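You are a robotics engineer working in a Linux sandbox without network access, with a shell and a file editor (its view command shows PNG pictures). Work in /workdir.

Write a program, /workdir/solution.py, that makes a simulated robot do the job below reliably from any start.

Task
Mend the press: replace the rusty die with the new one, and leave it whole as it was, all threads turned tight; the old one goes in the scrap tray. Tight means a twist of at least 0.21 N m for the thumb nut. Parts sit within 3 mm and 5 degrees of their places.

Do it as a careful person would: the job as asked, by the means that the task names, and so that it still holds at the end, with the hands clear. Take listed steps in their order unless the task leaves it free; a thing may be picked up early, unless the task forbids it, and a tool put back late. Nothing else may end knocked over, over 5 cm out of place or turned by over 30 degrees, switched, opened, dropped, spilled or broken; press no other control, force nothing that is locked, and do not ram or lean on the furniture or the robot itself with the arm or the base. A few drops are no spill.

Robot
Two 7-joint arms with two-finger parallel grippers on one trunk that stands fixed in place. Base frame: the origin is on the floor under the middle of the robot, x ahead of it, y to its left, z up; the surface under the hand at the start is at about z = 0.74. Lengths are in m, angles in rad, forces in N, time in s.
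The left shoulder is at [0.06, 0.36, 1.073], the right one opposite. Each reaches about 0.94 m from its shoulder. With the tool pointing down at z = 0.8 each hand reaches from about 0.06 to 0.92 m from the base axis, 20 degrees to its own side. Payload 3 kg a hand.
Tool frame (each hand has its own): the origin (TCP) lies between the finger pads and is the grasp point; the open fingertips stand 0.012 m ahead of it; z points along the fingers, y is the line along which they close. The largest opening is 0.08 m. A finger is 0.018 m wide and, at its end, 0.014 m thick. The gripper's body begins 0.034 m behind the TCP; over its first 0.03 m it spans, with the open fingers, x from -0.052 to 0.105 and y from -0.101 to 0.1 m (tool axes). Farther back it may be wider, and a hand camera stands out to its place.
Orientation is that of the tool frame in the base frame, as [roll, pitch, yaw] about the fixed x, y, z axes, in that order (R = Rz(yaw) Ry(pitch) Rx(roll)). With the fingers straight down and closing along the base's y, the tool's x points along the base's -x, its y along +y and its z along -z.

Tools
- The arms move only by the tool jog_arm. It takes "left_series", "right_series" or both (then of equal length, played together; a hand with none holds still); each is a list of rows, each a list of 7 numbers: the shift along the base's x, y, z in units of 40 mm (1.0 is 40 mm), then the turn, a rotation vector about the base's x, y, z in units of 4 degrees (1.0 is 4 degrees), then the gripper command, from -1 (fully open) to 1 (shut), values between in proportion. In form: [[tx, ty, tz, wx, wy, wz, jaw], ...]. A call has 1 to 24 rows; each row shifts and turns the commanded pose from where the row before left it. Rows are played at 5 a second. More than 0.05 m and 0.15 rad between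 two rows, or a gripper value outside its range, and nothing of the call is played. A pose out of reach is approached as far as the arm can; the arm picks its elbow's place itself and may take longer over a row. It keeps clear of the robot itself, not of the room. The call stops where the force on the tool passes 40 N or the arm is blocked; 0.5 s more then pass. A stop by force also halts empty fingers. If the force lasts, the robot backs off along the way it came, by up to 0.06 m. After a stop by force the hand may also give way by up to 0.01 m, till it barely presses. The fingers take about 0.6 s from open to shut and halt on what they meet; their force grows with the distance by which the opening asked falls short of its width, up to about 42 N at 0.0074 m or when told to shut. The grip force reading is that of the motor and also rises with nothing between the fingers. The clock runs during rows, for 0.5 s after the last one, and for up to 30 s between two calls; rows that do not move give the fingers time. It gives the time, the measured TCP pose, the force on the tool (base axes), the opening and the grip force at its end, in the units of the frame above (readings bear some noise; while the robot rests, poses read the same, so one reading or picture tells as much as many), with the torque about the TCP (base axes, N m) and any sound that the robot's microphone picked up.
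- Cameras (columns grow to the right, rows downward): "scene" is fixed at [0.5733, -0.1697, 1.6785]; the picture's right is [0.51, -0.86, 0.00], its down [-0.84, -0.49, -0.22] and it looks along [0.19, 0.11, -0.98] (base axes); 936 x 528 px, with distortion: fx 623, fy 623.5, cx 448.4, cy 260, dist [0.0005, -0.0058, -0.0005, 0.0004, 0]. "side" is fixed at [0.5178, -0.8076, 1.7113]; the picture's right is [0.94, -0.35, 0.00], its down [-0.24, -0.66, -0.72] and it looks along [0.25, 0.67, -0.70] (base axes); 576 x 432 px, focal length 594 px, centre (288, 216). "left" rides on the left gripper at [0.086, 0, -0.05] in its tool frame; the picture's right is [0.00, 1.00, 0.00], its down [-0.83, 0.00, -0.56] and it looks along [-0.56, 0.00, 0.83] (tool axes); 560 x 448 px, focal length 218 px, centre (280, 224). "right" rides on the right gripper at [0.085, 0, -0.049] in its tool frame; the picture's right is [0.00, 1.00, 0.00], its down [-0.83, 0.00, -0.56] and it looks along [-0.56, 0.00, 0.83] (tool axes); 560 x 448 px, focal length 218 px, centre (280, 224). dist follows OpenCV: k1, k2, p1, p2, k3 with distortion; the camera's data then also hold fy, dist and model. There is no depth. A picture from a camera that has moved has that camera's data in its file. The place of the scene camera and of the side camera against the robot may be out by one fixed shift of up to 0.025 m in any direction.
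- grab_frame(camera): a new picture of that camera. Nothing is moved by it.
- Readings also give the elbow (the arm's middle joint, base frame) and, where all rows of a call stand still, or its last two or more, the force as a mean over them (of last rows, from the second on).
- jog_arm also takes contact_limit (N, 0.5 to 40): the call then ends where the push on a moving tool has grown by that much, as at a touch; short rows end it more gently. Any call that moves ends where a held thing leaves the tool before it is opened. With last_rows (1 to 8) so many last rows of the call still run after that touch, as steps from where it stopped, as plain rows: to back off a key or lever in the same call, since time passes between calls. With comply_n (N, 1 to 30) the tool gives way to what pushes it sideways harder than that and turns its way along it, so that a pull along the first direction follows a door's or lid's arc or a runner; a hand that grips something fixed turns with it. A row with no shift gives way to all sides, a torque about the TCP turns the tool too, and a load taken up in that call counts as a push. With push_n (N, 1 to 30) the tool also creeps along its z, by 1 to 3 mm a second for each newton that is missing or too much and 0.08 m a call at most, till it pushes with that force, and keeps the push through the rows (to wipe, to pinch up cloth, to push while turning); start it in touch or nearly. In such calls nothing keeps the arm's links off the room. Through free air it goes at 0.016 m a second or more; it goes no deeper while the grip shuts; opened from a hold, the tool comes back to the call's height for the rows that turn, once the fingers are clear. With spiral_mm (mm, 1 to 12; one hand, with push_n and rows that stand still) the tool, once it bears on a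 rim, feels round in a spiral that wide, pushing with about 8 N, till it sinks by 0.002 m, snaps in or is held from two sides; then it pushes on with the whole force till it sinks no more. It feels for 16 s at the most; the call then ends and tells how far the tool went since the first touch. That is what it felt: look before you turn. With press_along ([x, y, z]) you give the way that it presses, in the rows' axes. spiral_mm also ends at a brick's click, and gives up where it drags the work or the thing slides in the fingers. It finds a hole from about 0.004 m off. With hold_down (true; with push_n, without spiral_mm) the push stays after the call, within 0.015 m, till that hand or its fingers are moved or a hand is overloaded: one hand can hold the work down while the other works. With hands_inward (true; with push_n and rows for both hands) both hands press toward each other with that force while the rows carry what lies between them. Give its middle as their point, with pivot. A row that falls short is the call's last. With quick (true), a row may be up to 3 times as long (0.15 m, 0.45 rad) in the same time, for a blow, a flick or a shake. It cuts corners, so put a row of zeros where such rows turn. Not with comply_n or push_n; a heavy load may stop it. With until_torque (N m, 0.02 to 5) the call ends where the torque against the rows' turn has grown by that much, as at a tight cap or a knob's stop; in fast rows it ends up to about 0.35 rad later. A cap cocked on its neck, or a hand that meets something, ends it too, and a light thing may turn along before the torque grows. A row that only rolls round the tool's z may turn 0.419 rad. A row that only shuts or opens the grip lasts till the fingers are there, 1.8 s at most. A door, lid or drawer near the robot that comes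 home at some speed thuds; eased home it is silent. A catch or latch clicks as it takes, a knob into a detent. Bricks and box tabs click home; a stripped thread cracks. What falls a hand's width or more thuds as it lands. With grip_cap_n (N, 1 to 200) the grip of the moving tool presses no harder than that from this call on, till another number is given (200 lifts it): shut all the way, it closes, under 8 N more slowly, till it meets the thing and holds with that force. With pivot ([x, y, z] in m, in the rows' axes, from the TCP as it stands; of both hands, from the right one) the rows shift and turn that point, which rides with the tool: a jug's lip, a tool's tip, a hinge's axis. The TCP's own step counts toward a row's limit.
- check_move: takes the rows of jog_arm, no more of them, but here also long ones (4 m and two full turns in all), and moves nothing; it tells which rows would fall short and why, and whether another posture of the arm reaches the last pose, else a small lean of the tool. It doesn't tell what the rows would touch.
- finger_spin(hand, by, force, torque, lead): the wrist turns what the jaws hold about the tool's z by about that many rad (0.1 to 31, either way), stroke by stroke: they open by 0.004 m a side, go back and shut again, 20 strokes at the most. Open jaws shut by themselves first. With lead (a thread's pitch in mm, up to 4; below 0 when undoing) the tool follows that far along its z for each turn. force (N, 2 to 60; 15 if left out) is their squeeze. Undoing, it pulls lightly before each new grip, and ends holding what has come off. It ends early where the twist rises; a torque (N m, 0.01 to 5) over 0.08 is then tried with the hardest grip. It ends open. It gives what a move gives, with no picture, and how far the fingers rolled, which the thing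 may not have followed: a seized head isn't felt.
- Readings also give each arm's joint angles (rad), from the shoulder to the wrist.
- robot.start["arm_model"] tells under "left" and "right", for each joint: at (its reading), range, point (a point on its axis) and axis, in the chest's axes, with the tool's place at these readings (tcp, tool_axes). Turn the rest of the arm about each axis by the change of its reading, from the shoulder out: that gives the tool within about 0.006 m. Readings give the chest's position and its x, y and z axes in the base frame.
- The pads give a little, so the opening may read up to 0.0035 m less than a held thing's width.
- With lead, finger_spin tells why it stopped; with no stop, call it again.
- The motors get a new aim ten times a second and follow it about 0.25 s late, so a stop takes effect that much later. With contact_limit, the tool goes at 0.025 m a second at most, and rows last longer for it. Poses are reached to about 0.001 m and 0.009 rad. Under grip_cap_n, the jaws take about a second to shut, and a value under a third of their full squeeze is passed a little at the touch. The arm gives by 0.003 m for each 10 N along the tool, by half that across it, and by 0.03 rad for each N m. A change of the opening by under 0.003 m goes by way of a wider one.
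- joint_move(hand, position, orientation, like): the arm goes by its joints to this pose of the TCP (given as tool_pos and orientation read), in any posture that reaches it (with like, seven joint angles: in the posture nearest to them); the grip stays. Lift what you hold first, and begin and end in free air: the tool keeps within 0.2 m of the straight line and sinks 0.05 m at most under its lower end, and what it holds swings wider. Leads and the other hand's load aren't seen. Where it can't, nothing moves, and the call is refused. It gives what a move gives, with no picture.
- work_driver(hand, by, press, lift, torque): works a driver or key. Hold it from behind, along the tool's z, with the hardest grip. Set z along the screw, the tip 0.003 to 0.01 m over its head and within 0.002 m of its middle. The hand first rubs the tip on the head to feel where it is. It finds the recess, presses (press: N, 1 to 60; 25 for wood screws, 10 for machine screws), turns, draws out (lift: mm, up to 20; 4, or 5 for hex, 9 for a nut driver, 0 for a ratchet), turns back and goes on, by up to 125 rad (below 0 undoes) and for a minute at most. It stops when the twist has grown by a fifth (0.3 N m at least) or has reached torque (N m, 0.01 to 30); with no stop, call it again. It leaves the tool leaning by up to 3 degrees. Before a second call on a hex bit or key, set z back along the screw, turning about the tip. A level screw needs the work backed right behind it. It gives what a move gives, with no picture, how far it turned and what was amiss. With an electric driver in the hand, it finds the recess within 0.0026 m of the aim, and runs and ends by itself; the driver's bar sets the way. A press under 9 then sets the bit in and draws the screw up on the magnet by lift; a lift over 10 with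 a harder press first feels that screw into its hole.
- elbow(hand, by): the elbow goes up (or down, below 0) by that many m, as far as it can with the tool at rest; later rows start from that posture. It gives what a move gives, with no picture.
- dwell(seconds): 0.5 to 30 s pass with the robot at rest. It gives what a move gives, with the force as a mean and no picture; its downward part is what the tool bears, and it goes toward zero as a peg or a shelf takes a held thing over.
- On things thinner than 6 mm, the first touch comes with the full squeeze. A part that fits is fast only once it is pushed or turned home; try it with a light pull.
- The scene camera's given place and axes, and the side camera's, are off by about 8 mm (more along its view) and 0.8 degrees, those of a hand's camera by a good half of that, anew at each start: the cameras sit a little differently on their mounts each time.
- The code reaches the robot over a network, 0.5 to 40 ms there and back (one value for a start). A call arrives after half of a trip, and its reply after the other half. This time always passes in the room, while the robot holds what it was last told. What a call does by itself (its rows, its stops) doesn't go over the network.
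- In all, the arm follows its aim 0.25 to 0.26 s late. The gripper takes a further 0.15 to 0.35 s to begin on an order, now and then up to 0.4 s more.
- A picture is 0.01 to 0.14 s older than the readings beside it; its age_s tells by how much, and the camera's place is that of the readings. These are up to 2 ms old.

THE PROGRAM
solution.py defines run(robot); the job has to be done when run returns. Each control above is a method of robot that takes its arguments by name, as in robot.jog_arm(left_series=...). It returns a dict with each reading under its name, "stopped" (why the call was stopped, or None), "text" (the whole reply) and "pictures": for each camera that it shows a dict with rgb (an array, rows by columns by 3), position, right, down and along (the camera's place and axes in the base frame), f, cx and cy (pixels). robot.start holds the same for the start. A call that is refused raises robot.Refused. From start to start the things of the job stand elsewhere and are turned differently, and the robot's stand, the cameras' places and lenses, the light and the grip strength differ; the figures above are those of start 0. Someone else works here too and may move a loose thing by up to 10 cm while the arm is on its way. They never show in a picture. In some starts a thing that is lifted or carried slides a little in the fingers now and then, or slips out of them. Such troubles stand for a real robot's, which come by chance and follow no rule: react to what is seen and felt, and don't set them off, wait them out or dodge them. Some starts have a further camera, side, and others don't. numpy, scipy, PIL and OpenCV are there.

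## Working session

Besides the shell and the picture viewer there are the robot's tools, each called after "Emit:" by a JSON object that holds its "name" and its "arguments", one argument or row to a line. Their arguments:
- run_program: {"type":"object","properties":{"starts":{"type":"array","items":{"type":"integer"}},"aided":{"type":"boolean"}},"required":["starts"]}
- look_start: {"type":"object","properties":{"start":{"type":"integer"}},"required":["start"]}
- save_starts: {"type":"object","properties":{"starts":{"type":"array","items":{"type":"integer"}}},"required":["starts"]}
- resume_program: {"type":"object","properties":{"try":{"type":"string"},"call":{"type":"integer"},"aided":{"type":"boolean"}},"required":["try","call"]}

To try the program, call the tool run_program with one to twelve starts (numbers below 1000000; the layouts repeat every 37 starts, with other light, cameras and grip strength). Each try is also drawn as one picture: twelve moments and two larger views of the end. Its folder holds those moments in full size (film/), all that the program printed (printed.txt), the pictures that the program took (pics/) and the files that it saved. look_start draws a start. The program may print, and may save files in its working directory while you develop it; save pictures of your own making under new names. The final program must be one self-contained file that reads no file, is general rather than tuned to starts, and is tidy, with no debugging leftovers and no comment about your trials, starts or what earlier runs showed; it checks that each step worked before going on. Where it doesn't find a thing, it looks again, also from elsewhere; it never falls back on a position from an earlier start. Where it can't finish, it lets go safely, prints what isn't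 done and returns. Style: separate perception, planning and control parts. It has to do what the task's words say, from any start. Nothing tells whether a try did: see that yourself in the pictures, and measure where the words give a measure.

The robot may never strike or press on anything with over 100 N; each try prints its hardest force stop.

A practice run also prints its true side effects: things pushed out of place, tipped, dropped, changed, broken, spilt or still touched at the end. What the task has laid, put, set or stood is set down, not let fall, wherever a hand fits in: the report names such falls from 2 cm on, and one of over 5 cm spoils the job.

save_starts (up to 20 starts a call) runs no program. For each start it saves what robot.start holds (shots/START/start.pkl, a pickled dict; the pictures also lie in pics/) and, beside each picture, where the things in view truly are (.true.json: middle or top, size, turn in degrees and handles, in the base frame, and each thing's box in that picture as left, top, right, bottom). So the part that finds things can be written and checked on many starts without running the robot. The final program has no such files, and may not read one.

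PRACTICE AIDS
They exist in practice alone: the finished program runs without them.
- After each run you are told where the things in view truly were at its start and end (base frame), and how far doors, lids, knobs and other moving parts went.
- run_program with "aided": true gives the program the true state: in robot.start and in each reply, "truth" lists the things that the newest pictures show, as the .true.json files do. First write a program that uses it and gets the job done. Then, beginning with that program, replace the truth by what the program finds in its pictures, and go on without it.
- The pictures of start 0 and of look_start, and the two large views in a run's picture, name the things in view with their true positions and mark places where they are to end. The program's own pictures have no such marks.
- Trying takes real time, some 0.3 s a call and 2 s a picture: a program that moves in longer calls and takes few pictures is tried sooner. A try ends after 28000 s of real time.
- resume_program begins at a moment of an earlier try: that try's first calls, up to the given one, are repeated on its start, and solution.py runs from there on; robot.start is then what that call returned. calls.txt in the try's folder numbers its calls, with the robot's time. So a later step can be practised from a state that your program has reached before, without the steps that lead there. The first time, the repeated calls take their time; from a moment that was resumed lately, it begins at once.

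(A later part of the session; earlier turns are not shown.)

```bash
cd /workdir; ls; wc -l src/*; cat build.sh; cat src/a_geometry.py
```

```text
__pycache__
build.sh
dev
pics
runs
shots
solution.py
src
start0
view
  343 src/a_geometry.py
  240 src/b_vision.py
  294 src/c_search.py
  310 src/d_planning.py
  169 src/e_control.py
  590 src/f_job.py
 1946 total
#!/bin/bash
# build.sh final | dev [extra python lines]
cd /workdir
cat src/[a-f]_*.py > dev/lib.py
if [ "$1" = final ]; then cp dev/lib.py solution.py; else cat dev/lib.py dev/hook.py > solution.py; echo "$2" >> solution.py; fi
python3 -m py_compile solution.py && wc -l dev/lib.py
"""Mend the press: take it apart, scrap the rusty die, fit the new one and screw it together again.

The file has five parts: geometry and the shapes of things, perception (fitting those shapes to the
edges in pictures), planning (reach, clearance, grasps, free places), control (moving one arm), and
the job that strings them together. Lengths are in metres, angles in degrees unless named otherwise.
"""
import functools
import itertools
from dataclasses import dataclass

import cv2
import numpy as np
from scipy import ndimage
from scipy.optimize import least_squares
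from scipy.spatial import ConvexHull, cKDTree
from scipy.spatial.transform import Rotation

# ======================================================================================== geometry

UP = np.array([0.0, 0.0, 1.0])
DOWNWARD = np.diag([-1.0, 1.0, -1.0])       # tool axes with the fingers straight down, at yaw 0


def turn(axis, degrees):
    """The rotation about an axis, given as 'x', 'y', 'z' or as a unit vector."""
    axis = np.eye(3)['xyz'.index(axis)] if isinstance(axis, str) else np.asarray(axis)
    return Rotation.from_rotvec(axis * np.radians(degrees)).as_matrix()


def angle_between(a, b):
    return np.degrees(np.arctan2(np.linalg.norm(np.cross(a, b)), np.dot(a, b)))


def least_turn(a, b):
    """The smallest rotation that takes the direction a to the direction b."""
    axis = np.cross(a, b) + np.cross(a, [3e-10, 1e-10, 2e-10])
    return turn(axis / np.linalg.norm(axis), angle_between(a, b))


def wrapped(degrees, period=360.0):
    return (degrees + period / 2) % period - period / 2


def shrunk(value, by):
    """A value brought nearer to zero by so much, but not past it."""
    return value - np.clip(value, -by, by)


def grid(*axes):
    """All combinations of the values on these axes, one in each row."""
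    return np.stack(np.meshgrid(*axes, indexing='ij'), -1).reshape(-1, len(axes))


def spaced(low, high, step):
    """Evenly spaced values from low to high, both included, at most step apart."""
    return np.linspace(low, high, int(np.ceil((high - low) / step - 1e-9)) + 1)


class Pose:
    """A rigid placement: position p and rotation matrix R."""

    def __init__(self, p=(0.0, 0.0, 0.0), R=np.eye(3)):
        self.p, self.R = np.array(p, float), np.array(R, float)

    def __matmul__(self, other):
        return Pose(self.outward(other.p), self.R @ other.R)

    def inverse(self):
        return Pose(-self.p @ self.R, self.R.T)

    def outward(self, points):
        return np.asarray(points) @ self.R.T + self.p

    def inward(self, points):
        return (np.asarray(points) - self.p) @ self.R

    def shifted(self, shift):
        return Pose(self.p + shift, self.R)

    def raised(self, height):
        return self.shifted(UP * height)

    def nudged(self, twist):
        """Shifted by twist[:3] and turned about its own origin by the rotation vector twist[3:]."""
        return Pose(self.p + twist[:3], Rotation.from_rotvec(twist[3:]).as_matrix() @ self.R)

    @property
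    def yaw(self):
        level = least_turn(self.R[:, 2], UP) @ self.R
        return np.degrees(np.arctan2(level[1, 0], level[0, 0]))

    @property
    def tilt(self):
        return angle_between(self.R[:, 2], UP)


EDGE_STEP = 0.002


def segment(a, b):
    """Sample points and tangents along a straight edge."""
    a, b = np.array(a, float), np.array(b, float)
    length = np.linalg.norm(b - a)
    count = int(length / EDGE_STEP)
    share = (np.arange(count)[:, None] + 0.5) / max(count, 1)
    return np.hstack([a + share * (b - a), np.tile((b - a) / max(length, 1e-9), (count, 1))])


def circle(x, y, z, radius):
    """Sample points and tangents along a level circle."""
    angle = spaced(0, 2 * np.pi, EDGE_STEP / radius)[1:]
    cos, sin = np.cos(angle), np.sin(angle)
    return np.column_stack([x + radius * cos, y + radius * sin, z + 0 * cos, -sin, cos, 0 * cos])


def rectangle(x, y, z):
    """Sample points and tangents along a level rectangle with these x and y ranges."""
    corners = [(x[0], y[0], z), (x[1], y[0], z), (x[1], y[1], z), (x[0], y[1], z)]
    return np.vstack([segment(corners[i - 1], corners[i]) for i in range(4)])


def about(half, middle=0.0):
    return middle - half, middle + half


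class Box:
    """A solid box, given by its x, y and z ranges. A plain one shows no edges of its own."""

    def __init__(self, x, y, z, plain=False):
        self.low, self.high = np.sort([x, y, z]).T
        uprights = [segment((a, b, z[0]), (a, b, z[1])) for a in x for b in y]
        self.lines = np.vstack([rectangle(x, y, z[0]), rectangle(x, y, z[1]), *uprights])[:0 if plain else None]

    def edges(self, eye):
        return self.lines

    def span(self, origins, rays, shrink=0.0):
        """Where rays enter and leave the solid, in multiples of their length."""
        a, b = (self.low + shrink - origins) / rays, (self.high - shrink - origins) / rays
        return np.minimum(a, b).max(-1), np.maximum(a, b).min(-1)

    def distance(self, points):
        out = np.maximum(self.low - points, points - self.high)
        return np.linalg.norm(np.maximum(out, 0), axis=-1) + np.minimum(out.max(-1), 0)

    def surface(self, step):
        points = grid(*(spaced(a, b, step) for a, b in zip(self.low, self.high)))
        return points[self.distance(points) > -1e-6]


class Cylinder:
    """A solid cylinder along z, given by its middle, its radius and its z range."""

    def __init__(self, x, y, radius, z):
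        self.middle, self.radius = np.array([x, y]), radius
        self.low, self.high = np.array([x - radius, y - radius, z[0]]), np.array([x + radius, y + radius, z[1]])
        self.lines = np.vstack([circle(x, y, height, radius) for height in z])

    def edges(self, eye):
        away = eye[:2] - self.middle
        half = np.arccos(min(1.0, self.radius / max(np.linalg.norm(away), 1e-9)))
        angles = np.arctan2(away[1], away[0]) + np.array([half, -half])
        sides = self.middle + self.radius * np.column_stack([np.cos(angles), np.sin(angles)])
        return np.vstack([self.lines, *(segment((*side, self.low[2]), (*side, self.high[2])) for side in sides)])

    def span(self, origins, rays, shrink=0.0):
        start, flat = origins[..., :2] - self.middle, rays[..., :2]
        a, b = (flat * flat).sum(-1), (start * flat).sum(-1)
        root = np.sqrt(np.maximum(b * b - a * ((start * start).sum(-1) - (self.radius - shrink) ** 2), 0))
        foot = (self.low[2] + shrink - origins[..., 2]) / rays[..., 2]
        top = (self.high[2] - shrink - origins[..., 2]) / rays[..., 2]
        return np.maximum((-b - root) / a, np.minimum(foot, top)), np.minimum((root - b) / a, np.maximum(foot, top))

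    def distance(self, points):
        out = np.stack([np.linalg.norm(points[..., :2] - self.middle, axis=-1) - self.radius,
                        np.maximum(self.low[2] - points[..., 2], points[..., 2] - self.high[2])], -1)
        return np.linalg.norm(np.maximum(out, 0), axis=-1) + np.minimum(out.max(-1), 0)

    def surface(self, step):
        angles = spaced(0, 2 * np.pi, step / self.radius)[1:]
        wall = grid([self.radius], angles, spaced(self.low[2], self.high[2], step))
        ends = grid(spaced(0, self.radius, step)[:-1], angles[::2], [self.low[2], self.high[2]])
        radius, angle, height = np.vstack([wall, ends]).T
        return np.column_stack([self.middle[0] + radius * np.cos(angle), self.middle[1] + radius * np.sin(angle),
                                height])


class Shape:
    """A union of solids, with further lines on them: marks (holes, labels, chamfers) and fine ribs."""

    def __init__(self, solids, marks=(), ribs=()):
        self.solids, self.marks, self.ribs = solids, list(marks), list(ribs)
        self.low = np.min([solid.low for solid in solids], 0)
        self.high = np.max([solid.high for solid in solids], 0)

    def edges(self, eye, ribbed=False):
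        """Points and tangents of the edges that an eye at this place sees."""
        lines = np.vstack([solid.edges(eye) for solid in self.solids] + self.marks + self.ribs * ribbed)
        rays = eye - lines[:, :3] + 1e-9
        across = np.linalg.norm(np.cross(lines[:, 3:], rays), axis=1) / np.linalg.norm(rays, axis=1)
        seen = across > 0.35
        for solid in self.solids:
            enter, leave = solid.span(lines[:, :3], rays, 0.0003)
            seen &= np.maximum(enter, 0) >= np.minimum(leave, 1)
        return lines[seen]

    def distance(self, points):
        return np.min([solid.distance(points) for solid in self.solids], 0)

    @functools.cache
    def surface(self, step):
        points = np.vstack([solid.surface(step) for solid in self.solids])
        return points[self.distance(points) > -0.0005]


# ------------------------------------------------------------------- the shapes of the job's things
# The press, the tray and the block have their origin on the bench under their middle, the loose
# parts have it in their middle. All are long along their own y.

POST_Y = 0.058
THREAD_PITCH = 0.00125
NUT_WIDTH = 0.03


def nut_solids(y, z):
    """The knurled wheel of a thumb nut, and the collar on which it stands."""
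    return [Cylinder(0, y, 0.0148, (z - 0.003, z + 0.007)), Cylinder(0, y, 0.009, (z - 0.007, z - 0.003))]


def bridge_solids(z):
    """The bridge's plate, the ram with its cap, the punch and the two bushes."""
    return [Box(about(0.021), about(0.076), (z - 0.011, z + 0.001)), Cylinder(0, 0, 0.0134, (z + 0.001, z + 0.0276)),
            Cylinder(0, 0, 0.006, (z + 0.03, z + 0.033)), Box(about(0.0035), about(0.015), (z - 0.029, z - 0.011)),
            *(Cylinder(0, y, 0.013, (z - 0.033, z - 0.011)) for y in about(POST_Y))]


def press_shape(assembled):
    """The fixed part of the press, alone or with its bridge, nuts and die in place."""
    solids = [Box(about(0.05), about(0.1), (0, 0.012)), Box(about(0.026), about(0.036), (0.012, 0.0215))]
    for y in about(POST_Y):
        solids += [Cylinder(0, y, 0.013, (0.012, 0.034)), Cylinder(0, y, 0.006, (0.034, 0.064)),
                   Cylinder(0, y, 0.004, (0.064, 0.0845)), *nut_solids(y, 0.075) * assembled]
    if assembled:
        solids += [Box(about(0.013), about(0.02), (0.0215, 0.039)), *bridge_solids(0.067)]
    return Shape(solids, [rectangle((-0.045, -0.033), about(0.0355), 0.012)])


def die_shape():
    jaws = [Box((side * 0.004, side * 0.013), about(0.02), (0.0045, 0.0135), plain=True) for side in (-1, 1)]
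    profile = [(0.004, 0.0045), (0.004, 0.011), (0.0065, 0.0135), (0.013, 0.0135), (0.013, 0.0045)]
    marks = []
    for side in (-1, 1):
        marks += [segment((side * x, -0.02, z), (side * x, 0.02, z)) for x, z in profile[:-1]]
        marks += [segment((side * a[0], y, a[1]), (side * b[0], y, b[1]))
                  for a, b in zip(profile, profile[1:]) for y in about(0.02)]
    return Shape([Box(about(0.013), about(0.02), (-0.0135, 0.0045)), *jaws], marks)


def tray_shape():
    walls = [Box((side * 0.052, side * 0.055), about(0.08), (0, 0.032), plain=True) for side in (-1, 1)]
    walls += [Box(about(0.055), (side * 0.077, side * 0.08), (0, 0.032), plain=True) for side in (-1, 1)]
    return Shape([Box(about(0.055), about(0.08), (0, 0.004), plain=True), *walls],
                 [rectangle(about(0.055), about(0.08), z) for z in (0, 0.032)])


@functools.cache
def hand_shape(opening):
    """The gripper with its camera and wrist, in the tool frame, at an opening given in whole mm."""
    gap = opening / 2000
    fingers = [Box(about(half), (side * gap, side * (gap + thick)), z, plain=True) for side in (-1, 1)
               for half, thick, z in ((0.009, 0.0145, (0, 0.012)), (0.009, 0.018, (-0.012, 0)),
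                                      (0.0105, 0.027, (-0.034, -0.012)))]
    return Shape(fingers + [Box(x, y, z, plain=True) for x, y, z in (
        (about(0.021), about(0.102), (-0.05, -0.034)), (about(0.032), about(0.102), (-0.11, -0.05)),
        ((-0.054, -0.028), about(0.018), (-0.092, -0.045)), (about(0.055), about(0.055), (-0.25, -0.11)),
        ((0.03, 0.08), about(0.016), (-0.11, -0.07)), ((0.074, 0.119), about(0.017), (-0.092, -0.048)))])


BARE_PRESS, WHOLE_PRESS = press_shape(False), press_shape(True)
DIE, TRAY = die_shape(), tray_shape()
BRIDGE = Shape(bridge_solids(0), [circle(0, y, z, 0.0065) for y in about(POST_Y) for z in (0.001, -0.033)])
NUT = Shape(nut_solids(0, 0), [circle(0, 0, z, 0.0042) for z in about(0.007)],
            [segment(*turn('z', yaw).dot([[0.0148] * 2, [0, 0], [-0.003, 0.007]]).T) for yaw in range(0, 360, 5)])
BLOCK = Shape([Box(about(0.035), about(0.045), (0, 0.018))])


@dataclass(eq=False)
class Thing:
    """Something on the bench, with the pose in which it was last known (None if it is not)."""
    name: str
    shape: Shape
    pose: Pose = None


@dataclass(eq=False)
class Grip:
    """A way to hold a part: the line along which the fingers close, the width there, the height in the part
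    at which that line lies, and how far behind it the grasp point stays."""
    across: np.ndarray
    width: float
    height: float
    back: float


@dataclass(eq=False)
class Part(Thing):
    """A loose part: its place in the press, the ways it can lie (upright first) and be held (best first), and the
    turns after which it looks nearly the same."""
    seat: Pose = None
    rests: tuple = (np.eye(3),)
    grips: tuple = ()
    twins: tuple = ()
    rusty: bool = False
    sure: bool = False          # whether the pose is good enough to act on without a closer look

    def like(self, pose, reference):
        """Of the poses that look the same as this one, the one nearest to the reference rotation."""
        if self.shape is NUT:
            return Pose(pose.p, least_turn(reference[:, 2], pose.R[:, 2]) @ reference)
        return Pose(pose.p, max((pose.R, pose.R @ turn('z', 180)), key=lambda R: np.trace(reference.T @ R)))

    def gap(self, a, b):
        """The distance and the angle between two poses of the part."""
        turned = Rotation.from_matrix(self.like(a, b.R).R @ b.R.T)
        return np.linalg.norm(a.p - b.p), np.degrees(turned.magnitude())


def new_parts():
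    """The two nuts, the bridge, the rusty die and the new die."""
    x, y = np.eye(3)[:2]
    nuts = [Part(f'{side} thumb nut', NUT, seat=Pose((0, post, 0.075)),
                 rests=(np.eye(3), turn('x', 90), turn('x', 180)), twins=(Pose((0, 0, 0.004), turn('x', 180)),),
                 grips=tuple(Grip(turn('z', yaw) @ x, NUT_WIDTH, 0, 0.0085) for yaw in range(0, 180, 15)))
            for side, post in zip(('right', 'left'), about(POST_Y))]
    bridge = Part('bridge', BRIDGE, seat=Pose((0, 0, 0.067)),
                  rests=(*(turn('y', tilt) for tilt in (0, 72, 90, 106)), turn('x', 153)),
                  grips=(Grip(x, 0.042, -0.005, 0.009), Grip(y, 0.027, 0.018, 0.004)))
    dies = [Part(name, DIE, seat=Pose((0, 0, 0.0255)), rests=(np.eye(3), turn('y', 90), turn('x', 90), turn('y', 180)),
                 grips=(Grip(x, 0.026, 0, 0.0125), Grip(y, 0.04, 0, 0.0125)), rusty=rusty,
                 twins=tuple(Pose(R=turn('y', angle)) for angle in (90, 180, 270)))
            for name, rusty in (('rusty die', True), ('new die', False))]
    return nuts, bridge, *dies
```

```bash
cd /workdir; cat src/b_vision.py
```

```text
# ====================================================================================== perception

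ALL_WAYS = np.eye(6)
ON_A_PLANE = ALL_WAYS[:, [0, 1, 5]]
SIGHT_LINES = np.array([[np.sqrt(1 - z * z) * np.cos(2.39996 * i), np.sqrt(1 - z * z) * np.sin(2.39996 * i), z]
                        for i, z in enumerate(np.linspace(-0.997, 0.997, 300))], np.float32)


class Mount:
    """By how much a camera is off its reported pose: in its own axes, and together with the arm that carries it."""

    def __init__(self, own=Pose(), carrier=(0.0, 0.0, 0.0)):
        self.own, self.carrier = own, np.array(carrier)

    def correct(self, reported):
        return (reported @ self.own).shifted(self.carrier)


class View:
    """One picture as a pinhole view: where its edges are, and what stands in front of them."""

    def __init__(self, picture, mount, hand=None):
        self.focal = np.array([picture['f'], picture.get('fy', picture['f'])])
        self.centre = np.array([picture['cx'], picture['cy']]) - 0.5
        rgb = np.ascontiguousarray(picture['rgb'])
        if picture.get('dist') is not None:
            lens = np.array([[self.focal[0], 0, self.centre[0]], [0, self.focal[1], self.centre[1]], [0, 0, 1]])
            maps = cv2.initUndistortRectifyMap(lens, np.array(picture['dist'], float), None, lens,
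                                               rgb.shape[1::-1], cv2.CV_32FC1)
            rgb = cv2.remap(rgb, *maps, cv2.INTER_CUBIC, borderMode=cv2.BORDER_REPLICATE)
        self.rgb = rgb.astype(np.float32) * (140 / np.percentile(rgb, 60))
        self.size = np.array(rgb.shape[1::-1])
        axes = np.column_stack([picture['right'], picture['down'], picture['along']])
        self.reported = Pose(picture['position'], Rotation.from_matrix(axes).as_matrix())
        self.eye = mount.correct(self.reported)
        self.hand = hand
        self.slope, self.faint = self.gradient(0.8)
        self.trust = np.ones(self.size[::-1], np.float32)       # how much an edge counts at each pixel
        self.cover([])

    def gradient(self, blur):
        """The colour slopes along columns and rows, and the strength below which an edge is faint."""
        smooth = cv2.GaussianBlur(self.rgb, (0, 0), blur)
        slope = [cv2.Sobel(smooth, -1, *order) * (blur + 0.6) / 11.2 for order in ((1, 0), (0, 1))]
        return slope, max(3.0, 3 * np.percentile(np.sqrt((slope[0] ** 2 + slope[1] ** 2).sum(-1)), 35))

    def project(self, points):
        """Pixels and depths of points given in the base frame."""
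        local = self.eye.inward(points)
        return local[..., :2] / np.maximum(local[..., 2:], 1e-4) * self.focal + self.centre, local[..., 2]

    def rays(self, low, high):
        """The lines of sight, in the camera's axes, of the pixels from one corner to another."""
        columns, rows = np.meshgrid(*((np.arange(a, b) - c) / f for a, b, c, f in zip(low, high, self.centre, self.focal)))
        return np.dstack([columns, rows, np.ones_like(rows)])

    def cover(self, things):
        """Takes note of known things: what they hide, and which edges are theirs."""
        self.depth = np.full(self.size[::-1], np.inf, np.float32)
        self.taken = np.zeros(self.size[::-1], np.uint8)
        self.fields = {}
        for thing in things:
            self.render(thing.shape.solids, thing.pose)
        for thing in things:
            self.taken[self.cells(self.outline(thing.shape, thing.pose)[1])] = 1
        self.taken = cv2.dilate(self.taken, np.ones((5, 5), np.uint8))
        if self.hand:
            self.render(self.hand.shape.solids[:8], self.hand.pose)
        self.depth = cv2.erode(self.depth, np.ones((3, 3), np.uint8))
        self.depth[:3], self.depth[-3:], self.depth[:, :3], self.depth[:, -3:] = 0, 0, 0, 0

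    def render(self, solids, pose):
        for solid in solids:
            pixels = self.project(pose.outward(grid(*zip(solid.low, solid.high))))[0]
            low, high = (np.clip(bound, 0, self.size).astype(int) for bound in (pixels.min(0), pixels.max(0) + 2))
            rays = self.rays(low, high) @ (self.eye.R.T @ pose.R) + 1e-9
            enter, leave = solid.span(pose.inward(self.eye.p), rays)
            patch = self.depth[low[1]:high[1], low[0]:high[0]]
            np.minimum(patch, np.where((enter < leave) & (enter > 0), enter, np.inf), out=patch, casting='unsafe')

    def cells(self, pixels):
        """The row and column indices nearest to these pixels."""
        columns, rows = np.moveaxis(np.clip(pixels + 0.5, 0, self.size - 1).astype(np.int32), -1, 0)
        return rows, columns

    def sees(self, points, slack=0.003):
        pixels, depth = self.project(points)
        return (depth > 0.02) & (depth < self.depth[self.cells(pixels)] + slack)

    def outline(self, shape, pose, ribbed=False):
        """The visible edge points of a shape: in space, in the picture, and their normals there."""
        lines = shape.edges(pose.inward(self.eye.p), ribbed)
        lines = lines[self.sees(pose.outward(lines[:, :3]))]
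        points = pose.outward(lines[:, :3])
        pixels = self.project(points)[0]
        along = self.project(points + lines[:, 3:] @ pose.R.T * 1e-4)[0] - pixels
        return points, pixels, along[:, ::-1] * [-1, 1] / np.linalg.norm(along, axis=1, keepdims=True)

    def nearest_edges(self, pixels, normals, reach):
        """For each point, the offset along its normal to an edge that runs the same way, and how clear that is."""
        offsets = spaced(-reach - 0.25, reach + 0.25, 0.25)
        probes = (pixels[:, None] + offsets[:, None] * normals[:, None]).astype(np.float32)
        dx, dy = (cv2.remap(slope, probes, None, cv2.INTER_LINEAR) for slope in self.slope)
        across = ((dx * normals[:, None, :1] + dy * normals[:, None, 1:]) ** 2).sum(-1)
        total = (dx * dx + dy * dy).sum(-1)
        peak = (across[:, 1:-1] >= across[:, :-2]) & (across[:, 1:-1] > across[:, 2:])
        clear = peak * np.maximum((3 * across - 2 * total) / (total + self.faint ** 2), 0)[:, 1:-1]
        best = (clear * across[:, 1:-1] ** 0.25 * np.exp(-(offsets[1:-1] / reach) ** 2)).argmax(1)
        return offsets[1:-1][best], clear[np.arange(len(best)), best]

    def crests(self):
        """The pixels on which edges run, with the normals of those edges and how clear they are."""
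        dx, dy = self.slope
        xx, yy, xy = (dx * dx).sum(-1), (dy * dy).sum(-1), (dx * dy).sum(-1)
        angle, strength = 0.5 * np.arctan2(2 * xy, xx - yy), xx + yy
        pixels, normals = np.dstack(np.meshgrid(*map(np.arange, self.size))), np.dstack([np.cos(angle), np.sin(angle)])
        beside = [cv2.remap(strength, (pixels + way * normals).astype(np.float32), None, cv2.INTER_LINEAR)
                  for way in (-1, 1)]
        crest = strength > np.maximum(np.maximum(*beside), self.faint ** 2)
        return pixels[crest], normals[crest], strength[crest] / (strength[crest] + 4 * self.faint ** 2)

    def direction_field(self, distance, grain):
        """Edge directions (as doubled angles) at a grain given in m, without the edges of known things."""
        blur = round(max(0.8, 0.6 * grain * self.focal[0] / distance), 1)
        if blur not in self.fields:
            (dx, dy), faint = self.gradient(blur)
            xx, yy, xy = (dx * dx).sum(-1), (dy * dy).sum(-1), (dx * dy).sum(-1)
            field = np.dstack([yy - xx, -2 * xy]) / (xx + yy + faint ** 2)[..., None]
            self.fields[blur] = (field * (self.trust * (1 - 0.7 * self.taken))[..., None]).astype(np.float32)
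        return self.fields[blur]


@functools.cache
def templates(shape):
    """For each line of sight, an even choice of the shape's visible edge points and tangents."""
    count = 48 if np.linalg.norm(shape.high - shape.low) < 0.1 else 128
    chosen = []
    for sight in SIGHT_LINES:
        lines = shape.edges(sight * 0.4)
        chosen.append(lines[np.linspace(0, len(lines) - 1, count).astype(int)])
    return np.array(chosen, np.float32)


def rough_scores(shape, places, rotations, views, grain):
    """How well the edges in the views run along the shape's outline, for many poses at once."""
    total, weight = np.zeros(len(places)), np.full(len(places), 0.15 + 0.1 * len(views))
    for view in views:
        field = view.direction_field(np.linalg.norm(places.mean(0) - view.eye.p), grain)
        for start in range(0, len(places), 4000):
            batch = slice(start, start + 4000)
            origin = view.eye.inward(places[batch]).astype(np.float32)[:, None]
            axes = (rotations[batch].transpose(0, 2, 1) @ view.eye.R).astype(np.float32)
            lines = templates(shape)[((axes * origin).sum(-1) @ SIGHT_LINES.T).argmin(1)]
            points, tangents = lines[..., :3] @ axes + origin, lines[..., 3:] @ axes
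            depth = np.maximum(points[..., 2], 1e-4)
            x, y = points[..., 0] / depth, points[..., 1] / depth
            cells = view.cells(np.dstack([x, y]) * view.focal.astype(np.float32) + view.centre.astype(np.float32))
            seen = (depth > 0.02) & (depth < view.depth[cells] + 0.004)
            tx, ty = tangents[..., 0] - x * tangents[..., 2], tangents[..., 1] - y * tangents[..., 2]
            found = field[cells]
            match = (found[..., 0] * (tx * tx - ty * ty) + found[..., 1] * 2 * tx * ty) / (tx * tx + ty * ty + 1e-6)
            total[batch] += (match * seen).mean(1)
            weight[batch] += 0.9 * seen.mean(1)
    return total / weight


def refine(shape, pose, views, ways=ALL_WAYS, reaches=(4, 3, 3, 2, 2, 1.5, 1.5)):
    """Moves a pose, in the given ways only, until the shape's outline lies on the edges in the views."""
    damping = ways.T @ np.diag([3e4] * 3 + [30.0] * 3) @ ways
    for reach in reaches:
        normal_matrix, pull = damping.copy(), np.zeros(ways.shape[1])
        for view in views:
            points, pixels, normals = view.outline(shape, pose)
            if len(points) == 0:
                continue
            offsets, clear = view.nearest_edges(pixels, normals, reach)
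            local = view.eye.inward(points)
            sideways = normals * view.focal / local[:, 2:]
            slope = np.column_stack([sideways, -(sideways * local[:, :2]).sum(1) / local[:, 2]]) @ view.eye.R.T
            jacobian = np.hstack([slope, np.cross(points - pose.p, slope)]) @ ways
            weights = clear / (1 + (2.5 * offsets / reach) ** 2)
            normal_matrix += jacobian.T @ (jacobian * weights[:, None])
            pull += jacobian.T @ (weights * offsets)
        pose = pose.nudged(ways @ np.linalg.solve(normal_matrix, pull))
    return pose


def agreement(shape, pose, views):
    """The share, from 0 to 1, of the shape's outline that lies on clear edges in the views, whichever way it runs."""
    found, expected, whole = np.zeros((len(views), 2, 2)), np.zeros((len(views), 2, 2)), 1
    for k, view in enumerate(views):
        _, pixels, normals = view.outline(shape, pose)
        whole += len(shape.edges(pose.inward(view.eye.p)))
        if len(pixels):
            offsets, clear = view.nearest_edges(pixels, normals, 2.0)
            weights = clear * np.exp(-0.5 * (offsets / 1.2) ** 2) * view.trust[view.cells(pixels)]
            found[k], expected[k] = normals.T @ (normals * weights[:, None]), normals.T @ normals
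    found, expected = (np.sqrt(np.abs(np.linalg.det(sums))).sum() for sums in (found, expected))
    return found / max(expected + 6, 0.18 * whole)


def coverage(shape, pose, views):
    """The share, from 0 to 1, of the edges in and close round the shape's picture that its outline accounts for."""
    total, count = 0.0, 12.0
    for view in views:
        points, pixels, normals = view.outline(shape, pose, ribbed=True)
        if len(pixels) < 10:
            continue
        depth = view.project(points)[1].mean()
        margin, gap = view.focal[0] / depth * np.array([0.004, EDGE_STEP])
        spots, ways, clear = view.crests
        near = np.flatnonzero(((spots > pixels.min(0) - margin) & (spots < pixels.max(0) + margin)).all(1))
        sides, cells = ConvexHull(pixels, qhull_options='QJ').equations, view.cells(spots[near])
        near = near[((spots[near] @ sides[:, :2].T + sides[:, 2]).max(1) < margin)
                    & (view.taken[cells] == 0) & (view.depth[cells] > depth - 0.01)]
        distances, nearest = cKDTree(pixels).query(spots[near], 4)
        offsets = ((spots[near, None] - pixels[nearest]) * normals[nearest]).sum(-1)
        along = (np.abs((ways[near, None] * normals[nearest]).sum(-1)) > 0.85) & (distances < gap + 1.5)
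        total += (clear[near] * (along * np.exp(-0.5 * (offsets / 1.3) ** 2)).max(1, initial=0)).sum()
        count += clear[near].sum()
    return total / count


@dataclass
class Match:
    """A pose with its score, and the score of the best clearly different pose at the same place."""
    pose: Pose
    score: float
    rival: float = 0.0


def rated(shape, pose, views):
    """A pose with a score that is high only if outline and picture each account for the other."""
    return Match(pose, np.sqrt(agreement(shape, pose, views) * coverage(shape, pose, views)))


def best_of(matches):
    return max(matches, key=lambda match: match.score)
```

```bash
cd /workdir; cat src/c_search.py
```

```text
def yawed(rest, step, span=360):
    return Rotation.from_euler('z', np.arange(-span / 2, span / 2, step)[:, None], degrees=True).as_matrix() @ rest


def all_pairs(places, rotations):
    return np.repeat(places, len(rotations), 0), np.tile(rotations, (len(places), 1, 1))


def leaders(scores, places, rotations, count, near=0.008):
    """The indices of the best poses, leaving out those that are close to a better one."""
    order = np.argsort(-scores)[:5000]
    picks = []
    while len(order) and len(picks) < count:
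        picks.append(order[0])
        alike = np.abs((rotations[order] * rotations[order[0]]).sum(1)).min(1) > 0.95
        order = order[~alike | (np.linalg.norm(places[order] - places[order[0]], axis=1) > near)]
    return picks


def find_level(shape, views, places, rotations, grain, ways=ON_A_PLANE):
    """The best match of a large shape that stands level at one of these places, turned in one of these ways."""
    places, rotations = all_pairs(places, rotations)
    picks = leaders(rough_scores(shape, places, rotations, views, grain), places, rotations, 4, 3 * grain)
    poses = [refine(shape, Pose(places[k], rotations[k]), views, ways, (7, 6, 4, 4, 3, 3, 2, 2, 1.5, 1.5, 1.5))
             for k in picks]
    return best_of(Match(pose, agreement(shape, pose, views)) for pose in poses)


def tinted(view, places, test, radius):
    """Those places round which most of the picture passes the colour test."""
    size = max(3, int(2 * radius * view.focal[0] / np.linalg.norm(places.mean(0) - view.eye.p)))
    share = cv2.blur(test(*np.moveaxis(view.rgb, -1, 0)).astype(np.float32), (size, size))
    return places[(share[view.cells(view.project(places)[0])] > 0.55) & view.sees(places)]


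def is_dark(red, green, blue):
    return red + green + blue < 320


def is_red(red, green, blue):
    return red > 1.35 * green + 5


def calibrate(sightings, press):
    """From the press as each view shows it: the true pose of the press, and how each camera sits on its mount."""
    cameras = sorted({camera for camera, _, _ in sightings})
    on_hand, fixed = np.repeat([0.005, 0.01, 0.0007], 3), np.repeat([0.02, 0.015, 0.0007], 3)
    slack = np.concatenate([on_hand if camera in ('left', 'right') else fixed for camera in cameras])
    seen = []
    for camera, view, pose in sightings:
        points, pixels, _ = view.outline(WHOLE_PRESS, pose)
        seen.append((camera, view, pose.inward(points[::12]), pixels[::12]))

    def unpack(values):
        mounts = {camera: Mount(Pose().nudged(off[:6]), off[6:]) for camera, off in zip(cameras, values[4:].reshape(-1, 9))}
        return press.nudged(np.r_[values[:3], 0, 0, values[3]]), mounts

    def misfit(values):
        pose, mounts = unpack(values)
        errors = [values[4:] / slack]
        for camera, view, points, pixels in seen:
            local = mounts[camera].correct(view.reported).inward(pose.outward(points))
            errors.append((local[:, :2] / local[:, 2:] * view.focal + view.centre - pixels).ravel())
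        return np.concatenate(errors)

    solution = least_squares(misfit, np.zeros(4 + len(slack)), x_scale=0.01)
    return *unpack(solution.x), np.sqrt(np.mean(solution.fun[len(slack):] ** 2))


class Relief:
    """The heights of the bench and of the known things on it, within a box of places."""
    STEP = 0.002

    def __init__(self, things, surface, places):
        self.holds, self.level = surface.holds, surface.level
        self.corner = places[:, :2].min(0) - 0.1
        axes = [np.arange(low, high, self.STEP) for low, high in zip(self.corner, places[:, :2].max(0) + 0.1)]
        sky = grid(*axes, [self.level + 1.0])
        heights = np.full(len(sky), self.level)
        for thing in things:
            near = np.flatnonzero(np.abs(sky[:, :2] - thing.pose.p[:2]).max(1) < 0.12)
            for solid in thing.shape.solids:
                enter, leave = solid.span(thing.pose.inward(sky[near]), -UP @ thing.pose.R + 1e-9, 0.0005)
                heights[near] = np.maximum(heights[near], (enter < leave) * (self.level + 1.0005 - enter))
        self.heights = ndimage.minimum_filter(heights.reshape(len(axes[0]), -1), 2)

    def lower(self, shape, places, rotations):
        """The places at which the shape, let down from above, first touches."""
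        hull = shape.surface(0.013).astype(np.float32)
        places = np.array(places)
        for start in range(0, len(places), 4000):
            batch = slice(start, start + 4000)
            offsets = hull @ rotations[batch].transpose(0, 2, 1).astype(np.float32)
            cells = (offsets[..., :2] + (places[batch, None, :2] - self.corner).astype(np.float32)) / self.STEP + 0.5
            cells = np.clip(cells.astype(np.int32), 0, np.array(self.heights.shape) - 1)
            places[batch, 2] = (self.heights[cells[..., 0], cells[..., 1]] - offsets[..., 2]).max(1)
        return places


def busyness(places, views, radius, on_things):
    """The share of unexplained edges round each place, on the bare bench only or also on the known things."""
    total, voters = np.zeros(len(places)), np.full(len(places), 0.3)
    for view in views:
        distance = np.linalg.norm(places.mean(0) - view.eye.p)
        edges = np.linalg.norm(view.direction_field(distance, 0.003), axis=-1) > 0.45
        edges &= on_things | ~ndimage.binary_dilation(np.isfinite(view.depth), iterations=3)
        size = max(3, int(2 * radius * view.focal[0] / distance))
        share = cv2.blur(edges.astype(np.float32), (size, size))[view.cells(view.project(places)[0])]
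        seen = view.sees(places, 0.05 if on_things else 0.01)
        total, voters = total + seen * np.log(share + 0.02), voters + seen
    return np.exp((total + 0.3 * np.log(0.02)) / voters)


def looks_rusty(shape, pose, views):
    """Whether the faces that a shape in this pose shows are red-brown."""
    points, red = pose.outward(0.8 * shape.surface(0.006)), []
    for view in views:
        colours = view.rgb[view.cells(view.project(points[view.sees(points, 0.0)])[0])]
        red += list(is_red(*colours.T))
    return len(red) > 0 and np.mean(red) > 0.4


def home_in(shape, places, rotations, views, relief, wobble, population, count):
    """The best poses on the relief among those given and ever finer variations of them, turned by about the wobble."""
    random = np.random.default_rng(0)
    for spread, kept in ((1.0, 20), (0.6, 20), (0.35, 10), (0.2, 5), (0.0, 1)):
        places = relief.lower(shape, places, rotations)
        scores = rough_scores(shape, places, rotations, views, max(0.0015, 0.003 * spread)) - ~relief.holds(places)
        picks = leaders(scores, places, rotations, kept * count, 0.002 + 0.004 * spread)
        if spread:
            picks = np.resize(picks, population)
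            turns = Rotation.from_rotvec(random.normal(0, spread, (population, 3)) * wobble, degrees=True)
            places = places[picks] + random.normal(0, 0.004 * spread, (population, 3))
            rotations = turns.as_matrix() @ rotations[picks]
    return [Pose(places[k], rotations[k]) for k in picks]


def plausibility(shape, pose, others, level):
    """How likely a shape is to lean in this pose: touching one of the other things, and sunk into nothing."""
    points = pose.outward(shape.surface(0.003))
    gap = min(thing.shape.distance(thing.pose.inward(points)).min() for thing in others)
    return 0.5 if min(gap, points[:, 2].min() - level) < -0.003 else 0.95 if gap < 0.002 else 0.85


def ways_to_lie(part):
    """For each side on which a part can lie, the rotations to try."""
    step = 6 if part.shape is BRIDGE else 12
    return [yawed(rest, step, 360 if abs(rest[2, 2]) < 1 else step if part.shape is NUT else 180) for rest in part.rests]


def peaks(places, scores, count, taken=()):
    """The places taken and so many more with the highest scores, all well apart."""
    picks = list(taken)
    for _ in range(count):
        free = np.all([np.linalg.norm(places - pick, axis=1) > 0.025 for pick in picks] + [scores > 0.05], 0)
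        picks += [places[free][scores[free].argmax()]] if free.any() else []
    return picks


def likely_places(part, places, views, relief, count):
    """A few places at which the views show anything new on the bench, and a few with something like the part."""
    picks = peaks(places, busyness(places, views, 0.02, False), count)
    places = places[busyness(places, views, 0.022, True) > 0.1][::3 if part.shape is BRIDGE else 1]
    if len(places):
        places, rotations = all_pairs(places, np.vstack(ways_to_lie(part)))
        scores = rough_scores(part.shape, relief.lower(part.shape, places, rotations), rotations, views, 0.003)
        picks = peaks(places, scores, count, picks)
    return picks


def lying_matches(part, place, views, relief):
    """Matches of a part that lies on one of its sides close to a place."""
    shape, far = part.shape, 0.028 if part.shape is BRIDGE else 0.012
    places = place + grid(*[spaced(-far, far, 0.004)] * 2, [0])
    poses = [pose for rotations in ways_to_lie(part)
             for pose in home_in(shape, *all_pairs(places, rotations), views, relief, [0, 0, 6], 600, 2)]
    matches = [rated(shape, refine(shape, pose, views, ON_A_PLANE), views) for pose in poses]
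    for twin in [best_of(matches).pose @ twin for twin in part.twins]:
        pose = Pose(relief.lower(shape, [twin.p], twin.R[None])[0], twin.R)
        matches.append(rated(shape, refine(shape, pose, views, ON_A_PLANE), views))
    return matches


def leaning_matches(part, starts, views, relief, others):
    """Matches of a part that leans in some way, sought round these poses; they count for less than lying ones."""
    shape = part.shape
    starts = np.array([pose.p for pose in starts]), np.array([pose.R for pose in starts])
    poses = home_in(shape, *starts, views, relief, [20, 20, 15], 12000 if shape is DIE else 5000, 8)
    matches = [rated(shape, refine(shape, pose, views), views) for pose in poses]
    matches += [rated(shape, refine(shape, best_of(matches).pose @ twin, views), views) for twin in part.twins]
    return [Match(match.pose, match.score * plausibility(shape, match.pose, others, relief.level)) for match in matches]


def recognise(part, views, others, surface, places, seats=(), count=1):
    """The best matches of a part that lies or leans at one of these places, or is in one of the seats."""
    for view in views:
        view.cover(others)
        surface.discount_clutter(view)
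    shape, relief = part.shape, Relief(others, surface, places)
    matches = [rated(shape, refine(shape, seat, views, ALL_WAYS[:, :3]), views) for seat in seats]
    groups = [lying_matches(part, place, views, relief)
              for place in likely_places(part, places[surface.holds(places)], views, relief, count + 1)]
    for rank, group in enumerate(groups):
        matches += group
        if rank == 0 or best_of(group).score > 0.7 * best_of(matches).score:
            matches += leaning_matches(part, [match.pose for match in group], views, relief, others)
    matches = sorted((match for match in matches if surface.holds(match.pose.p)), key=lambda match: -match.score)
    best = []
    for match in matches:
        if (all(np.linalg.norm(match.pose.p - other.pose.p) > 0.03 for other in best)
                and (shape is not DIE or part.rusty == looks_rusty(DIE, match.pose, views))):
            gaps = [(other.score, *part.gap(other.pose, match.pose)) for other in matches]
            match.rival = max([score for score, distance, angle in gaps if distance < 0.03 and angle > 25], default=0.0)
            best.append(match)
    return best[:count]


def find_held(part, view, held):
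    """The pose of a held part in the tool frame, sought round the one believed; it can slide along the pads."""
    tool = view.hand.pose
    view.cover([])
    slides = grid(spaced(-0.014, 0.014, 0.002), [-0.001, 0, 0.001], spaced(-0.006, 0.016, 0.002))
    pitches = Rotation.from_euler('y', spaced(-40, 40, 4)[:, None], degrees=True).as_matrix()
    places, rotations = all_pairs(tool.outward(held.p + slides), tool.R @ pitches @ held.R)
    scores = rough_scores(part.shape, places, rotations, [view], 0.0015)
    scores -= 0.1 * np.linalg.norm(rotations - tool.R @ held.R, axis=(1, 2))
    ways = np.kron(np.eye(2), tool.R)[:, [0, 1, 2, 4]]
    starts = [tool @ held] + [Pose(places[k], rotations[k]) for k in leaders(scores, places, rotations, 8, 0.003)]
    matches = [rated(part.shape, refine(part.shape, start, [view], ways), [view]) for start in starts]
    best = matches[0] if matches[0].score > 0.93 * best_of(matches).score else best_of(matches)
    found = part.like(tool.inverse() @ best.pose, held.R)
    shift, pitch = found.p - held.p, Rotation.from_matrix(found.R @ held.R.T).as_rotvec(degrees=True)[1]
    sight = held.p - tool.inward(view.eye.p)
    sight /= np.linalg.norm(sight)
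    # One picture tells depth and pitch only roughly: within that doubt, take the part to have slid straight down.
    depth = np.clip(shift[0] / sight[0], -0.0025, 0.0025)
    return Match(Pose(found.p - sight * depth, turn('y', shrunk(pitch, 1.5)) @ held.R), best.score)


class Surface:
    """Which parts of the bench top are bare, and where tall clutter stands, from views of all of it."""
    STEP = 0.005
    X, Y = np.arange(0.4, 1.2, STEP), np.arange(-0.7, 0.7, STEP)

    def __init__(self, views, press, things):
        self.level = press.p[2]
        places = grid(self.X, self.Y, [self.level])
        pictured, bare, known = np.any([self.read(view, places, press, things) for view in views], 0)
        known = ndimage.binary_dilation(known, iterations=3)
        on_bench = np.cumsum(bare, 0) > 0
        tall = ndimage.binary_opening(on_bench & pictured & ~bare & ~known, np.ones((11, 11)))
        inside = ndimage.distance_transform_edt(tall).ravel() * self.STEP
        rim = (inside > 0) & (inside < 0.11)
        self.clutter = places[rim] + np.outer(2.2 * inside[rim], UP)
        self.room = ndimage.distance_transform_edt(bare | known) * self.STEP
        self.plain = np.pad((on_bench & ~tall)[1:-1, 1:-1], 1)
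        self.open = ndimage.binary_erosion(on_bench, iterations=3) & ~ndimage.binary_erosion(tall, iterations=3)

    def read(self, view, places, press, things):
        """Which places a view shows, which of them as smooth bench top, and which are behind known things."""
        view.cover(things)
        cells = view.cells(view.project(places)[0])
        pictured = view.sees(places)
        known = ~pictured & view.sees(places, 0.03)
        strength = np.sqrt((view.slope[0] ** 2 + view.slope[1] ** 2).sum(-1))
        regions = ndimage.label(ndimage.binary_erosion(strength < 1.3 * view.faint))[0][cells] * pictured
        ring = (np.linalg.norm(places - press.p, axis=1) < 0.2) & (regions > 0)
        bare = np.zeros(len(places), bool)
        if ring.any():
            bare = regions == np.bincount(regions[ring]).argmax()
            ratio = np.log((view.rgb[cells] + 1) / np.median(view.rgb[cells][bare & ring] + 1, 0))
            bare &= (np.ptp(ratio, axis=1) < 0.15) & (np.abs(ratio.mean(1)) < 0.45)
        return np.reshape([pictured, bare, known], (3, len(self.X), -1))

    def cells(self, points):
        cells = np.round((points[..., :2] - [self.X[0], self.Y[0]]) / self.STEP).astype(int)
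        return tuple(np.moveaxis(np.clip(cells, 0, np.array(self.room.shape) - 1), -1, 0))

    def discount_clutter(self, view):
        """Makes the edges that a view shows on clutter or off the bench count for less."""
        rays = view.rays((0, 0), view.size) @ view.eye.R.T
        places = view.eye.p + rays * (self.level - view.eye.p[2]) / np.minimum(rays[..., 2:], -1e-6)
        view.trust[~self.plain[self.cells(places)]] = 0.5

    def room_at(self, points):
        """How far the bench is bare round these points."""
        return self.room[self.cells(points)]

    def holds(self, places):
        """Which of these places are on the bench and outside the clutter."""
        return self.open[self.cells(places)]
```

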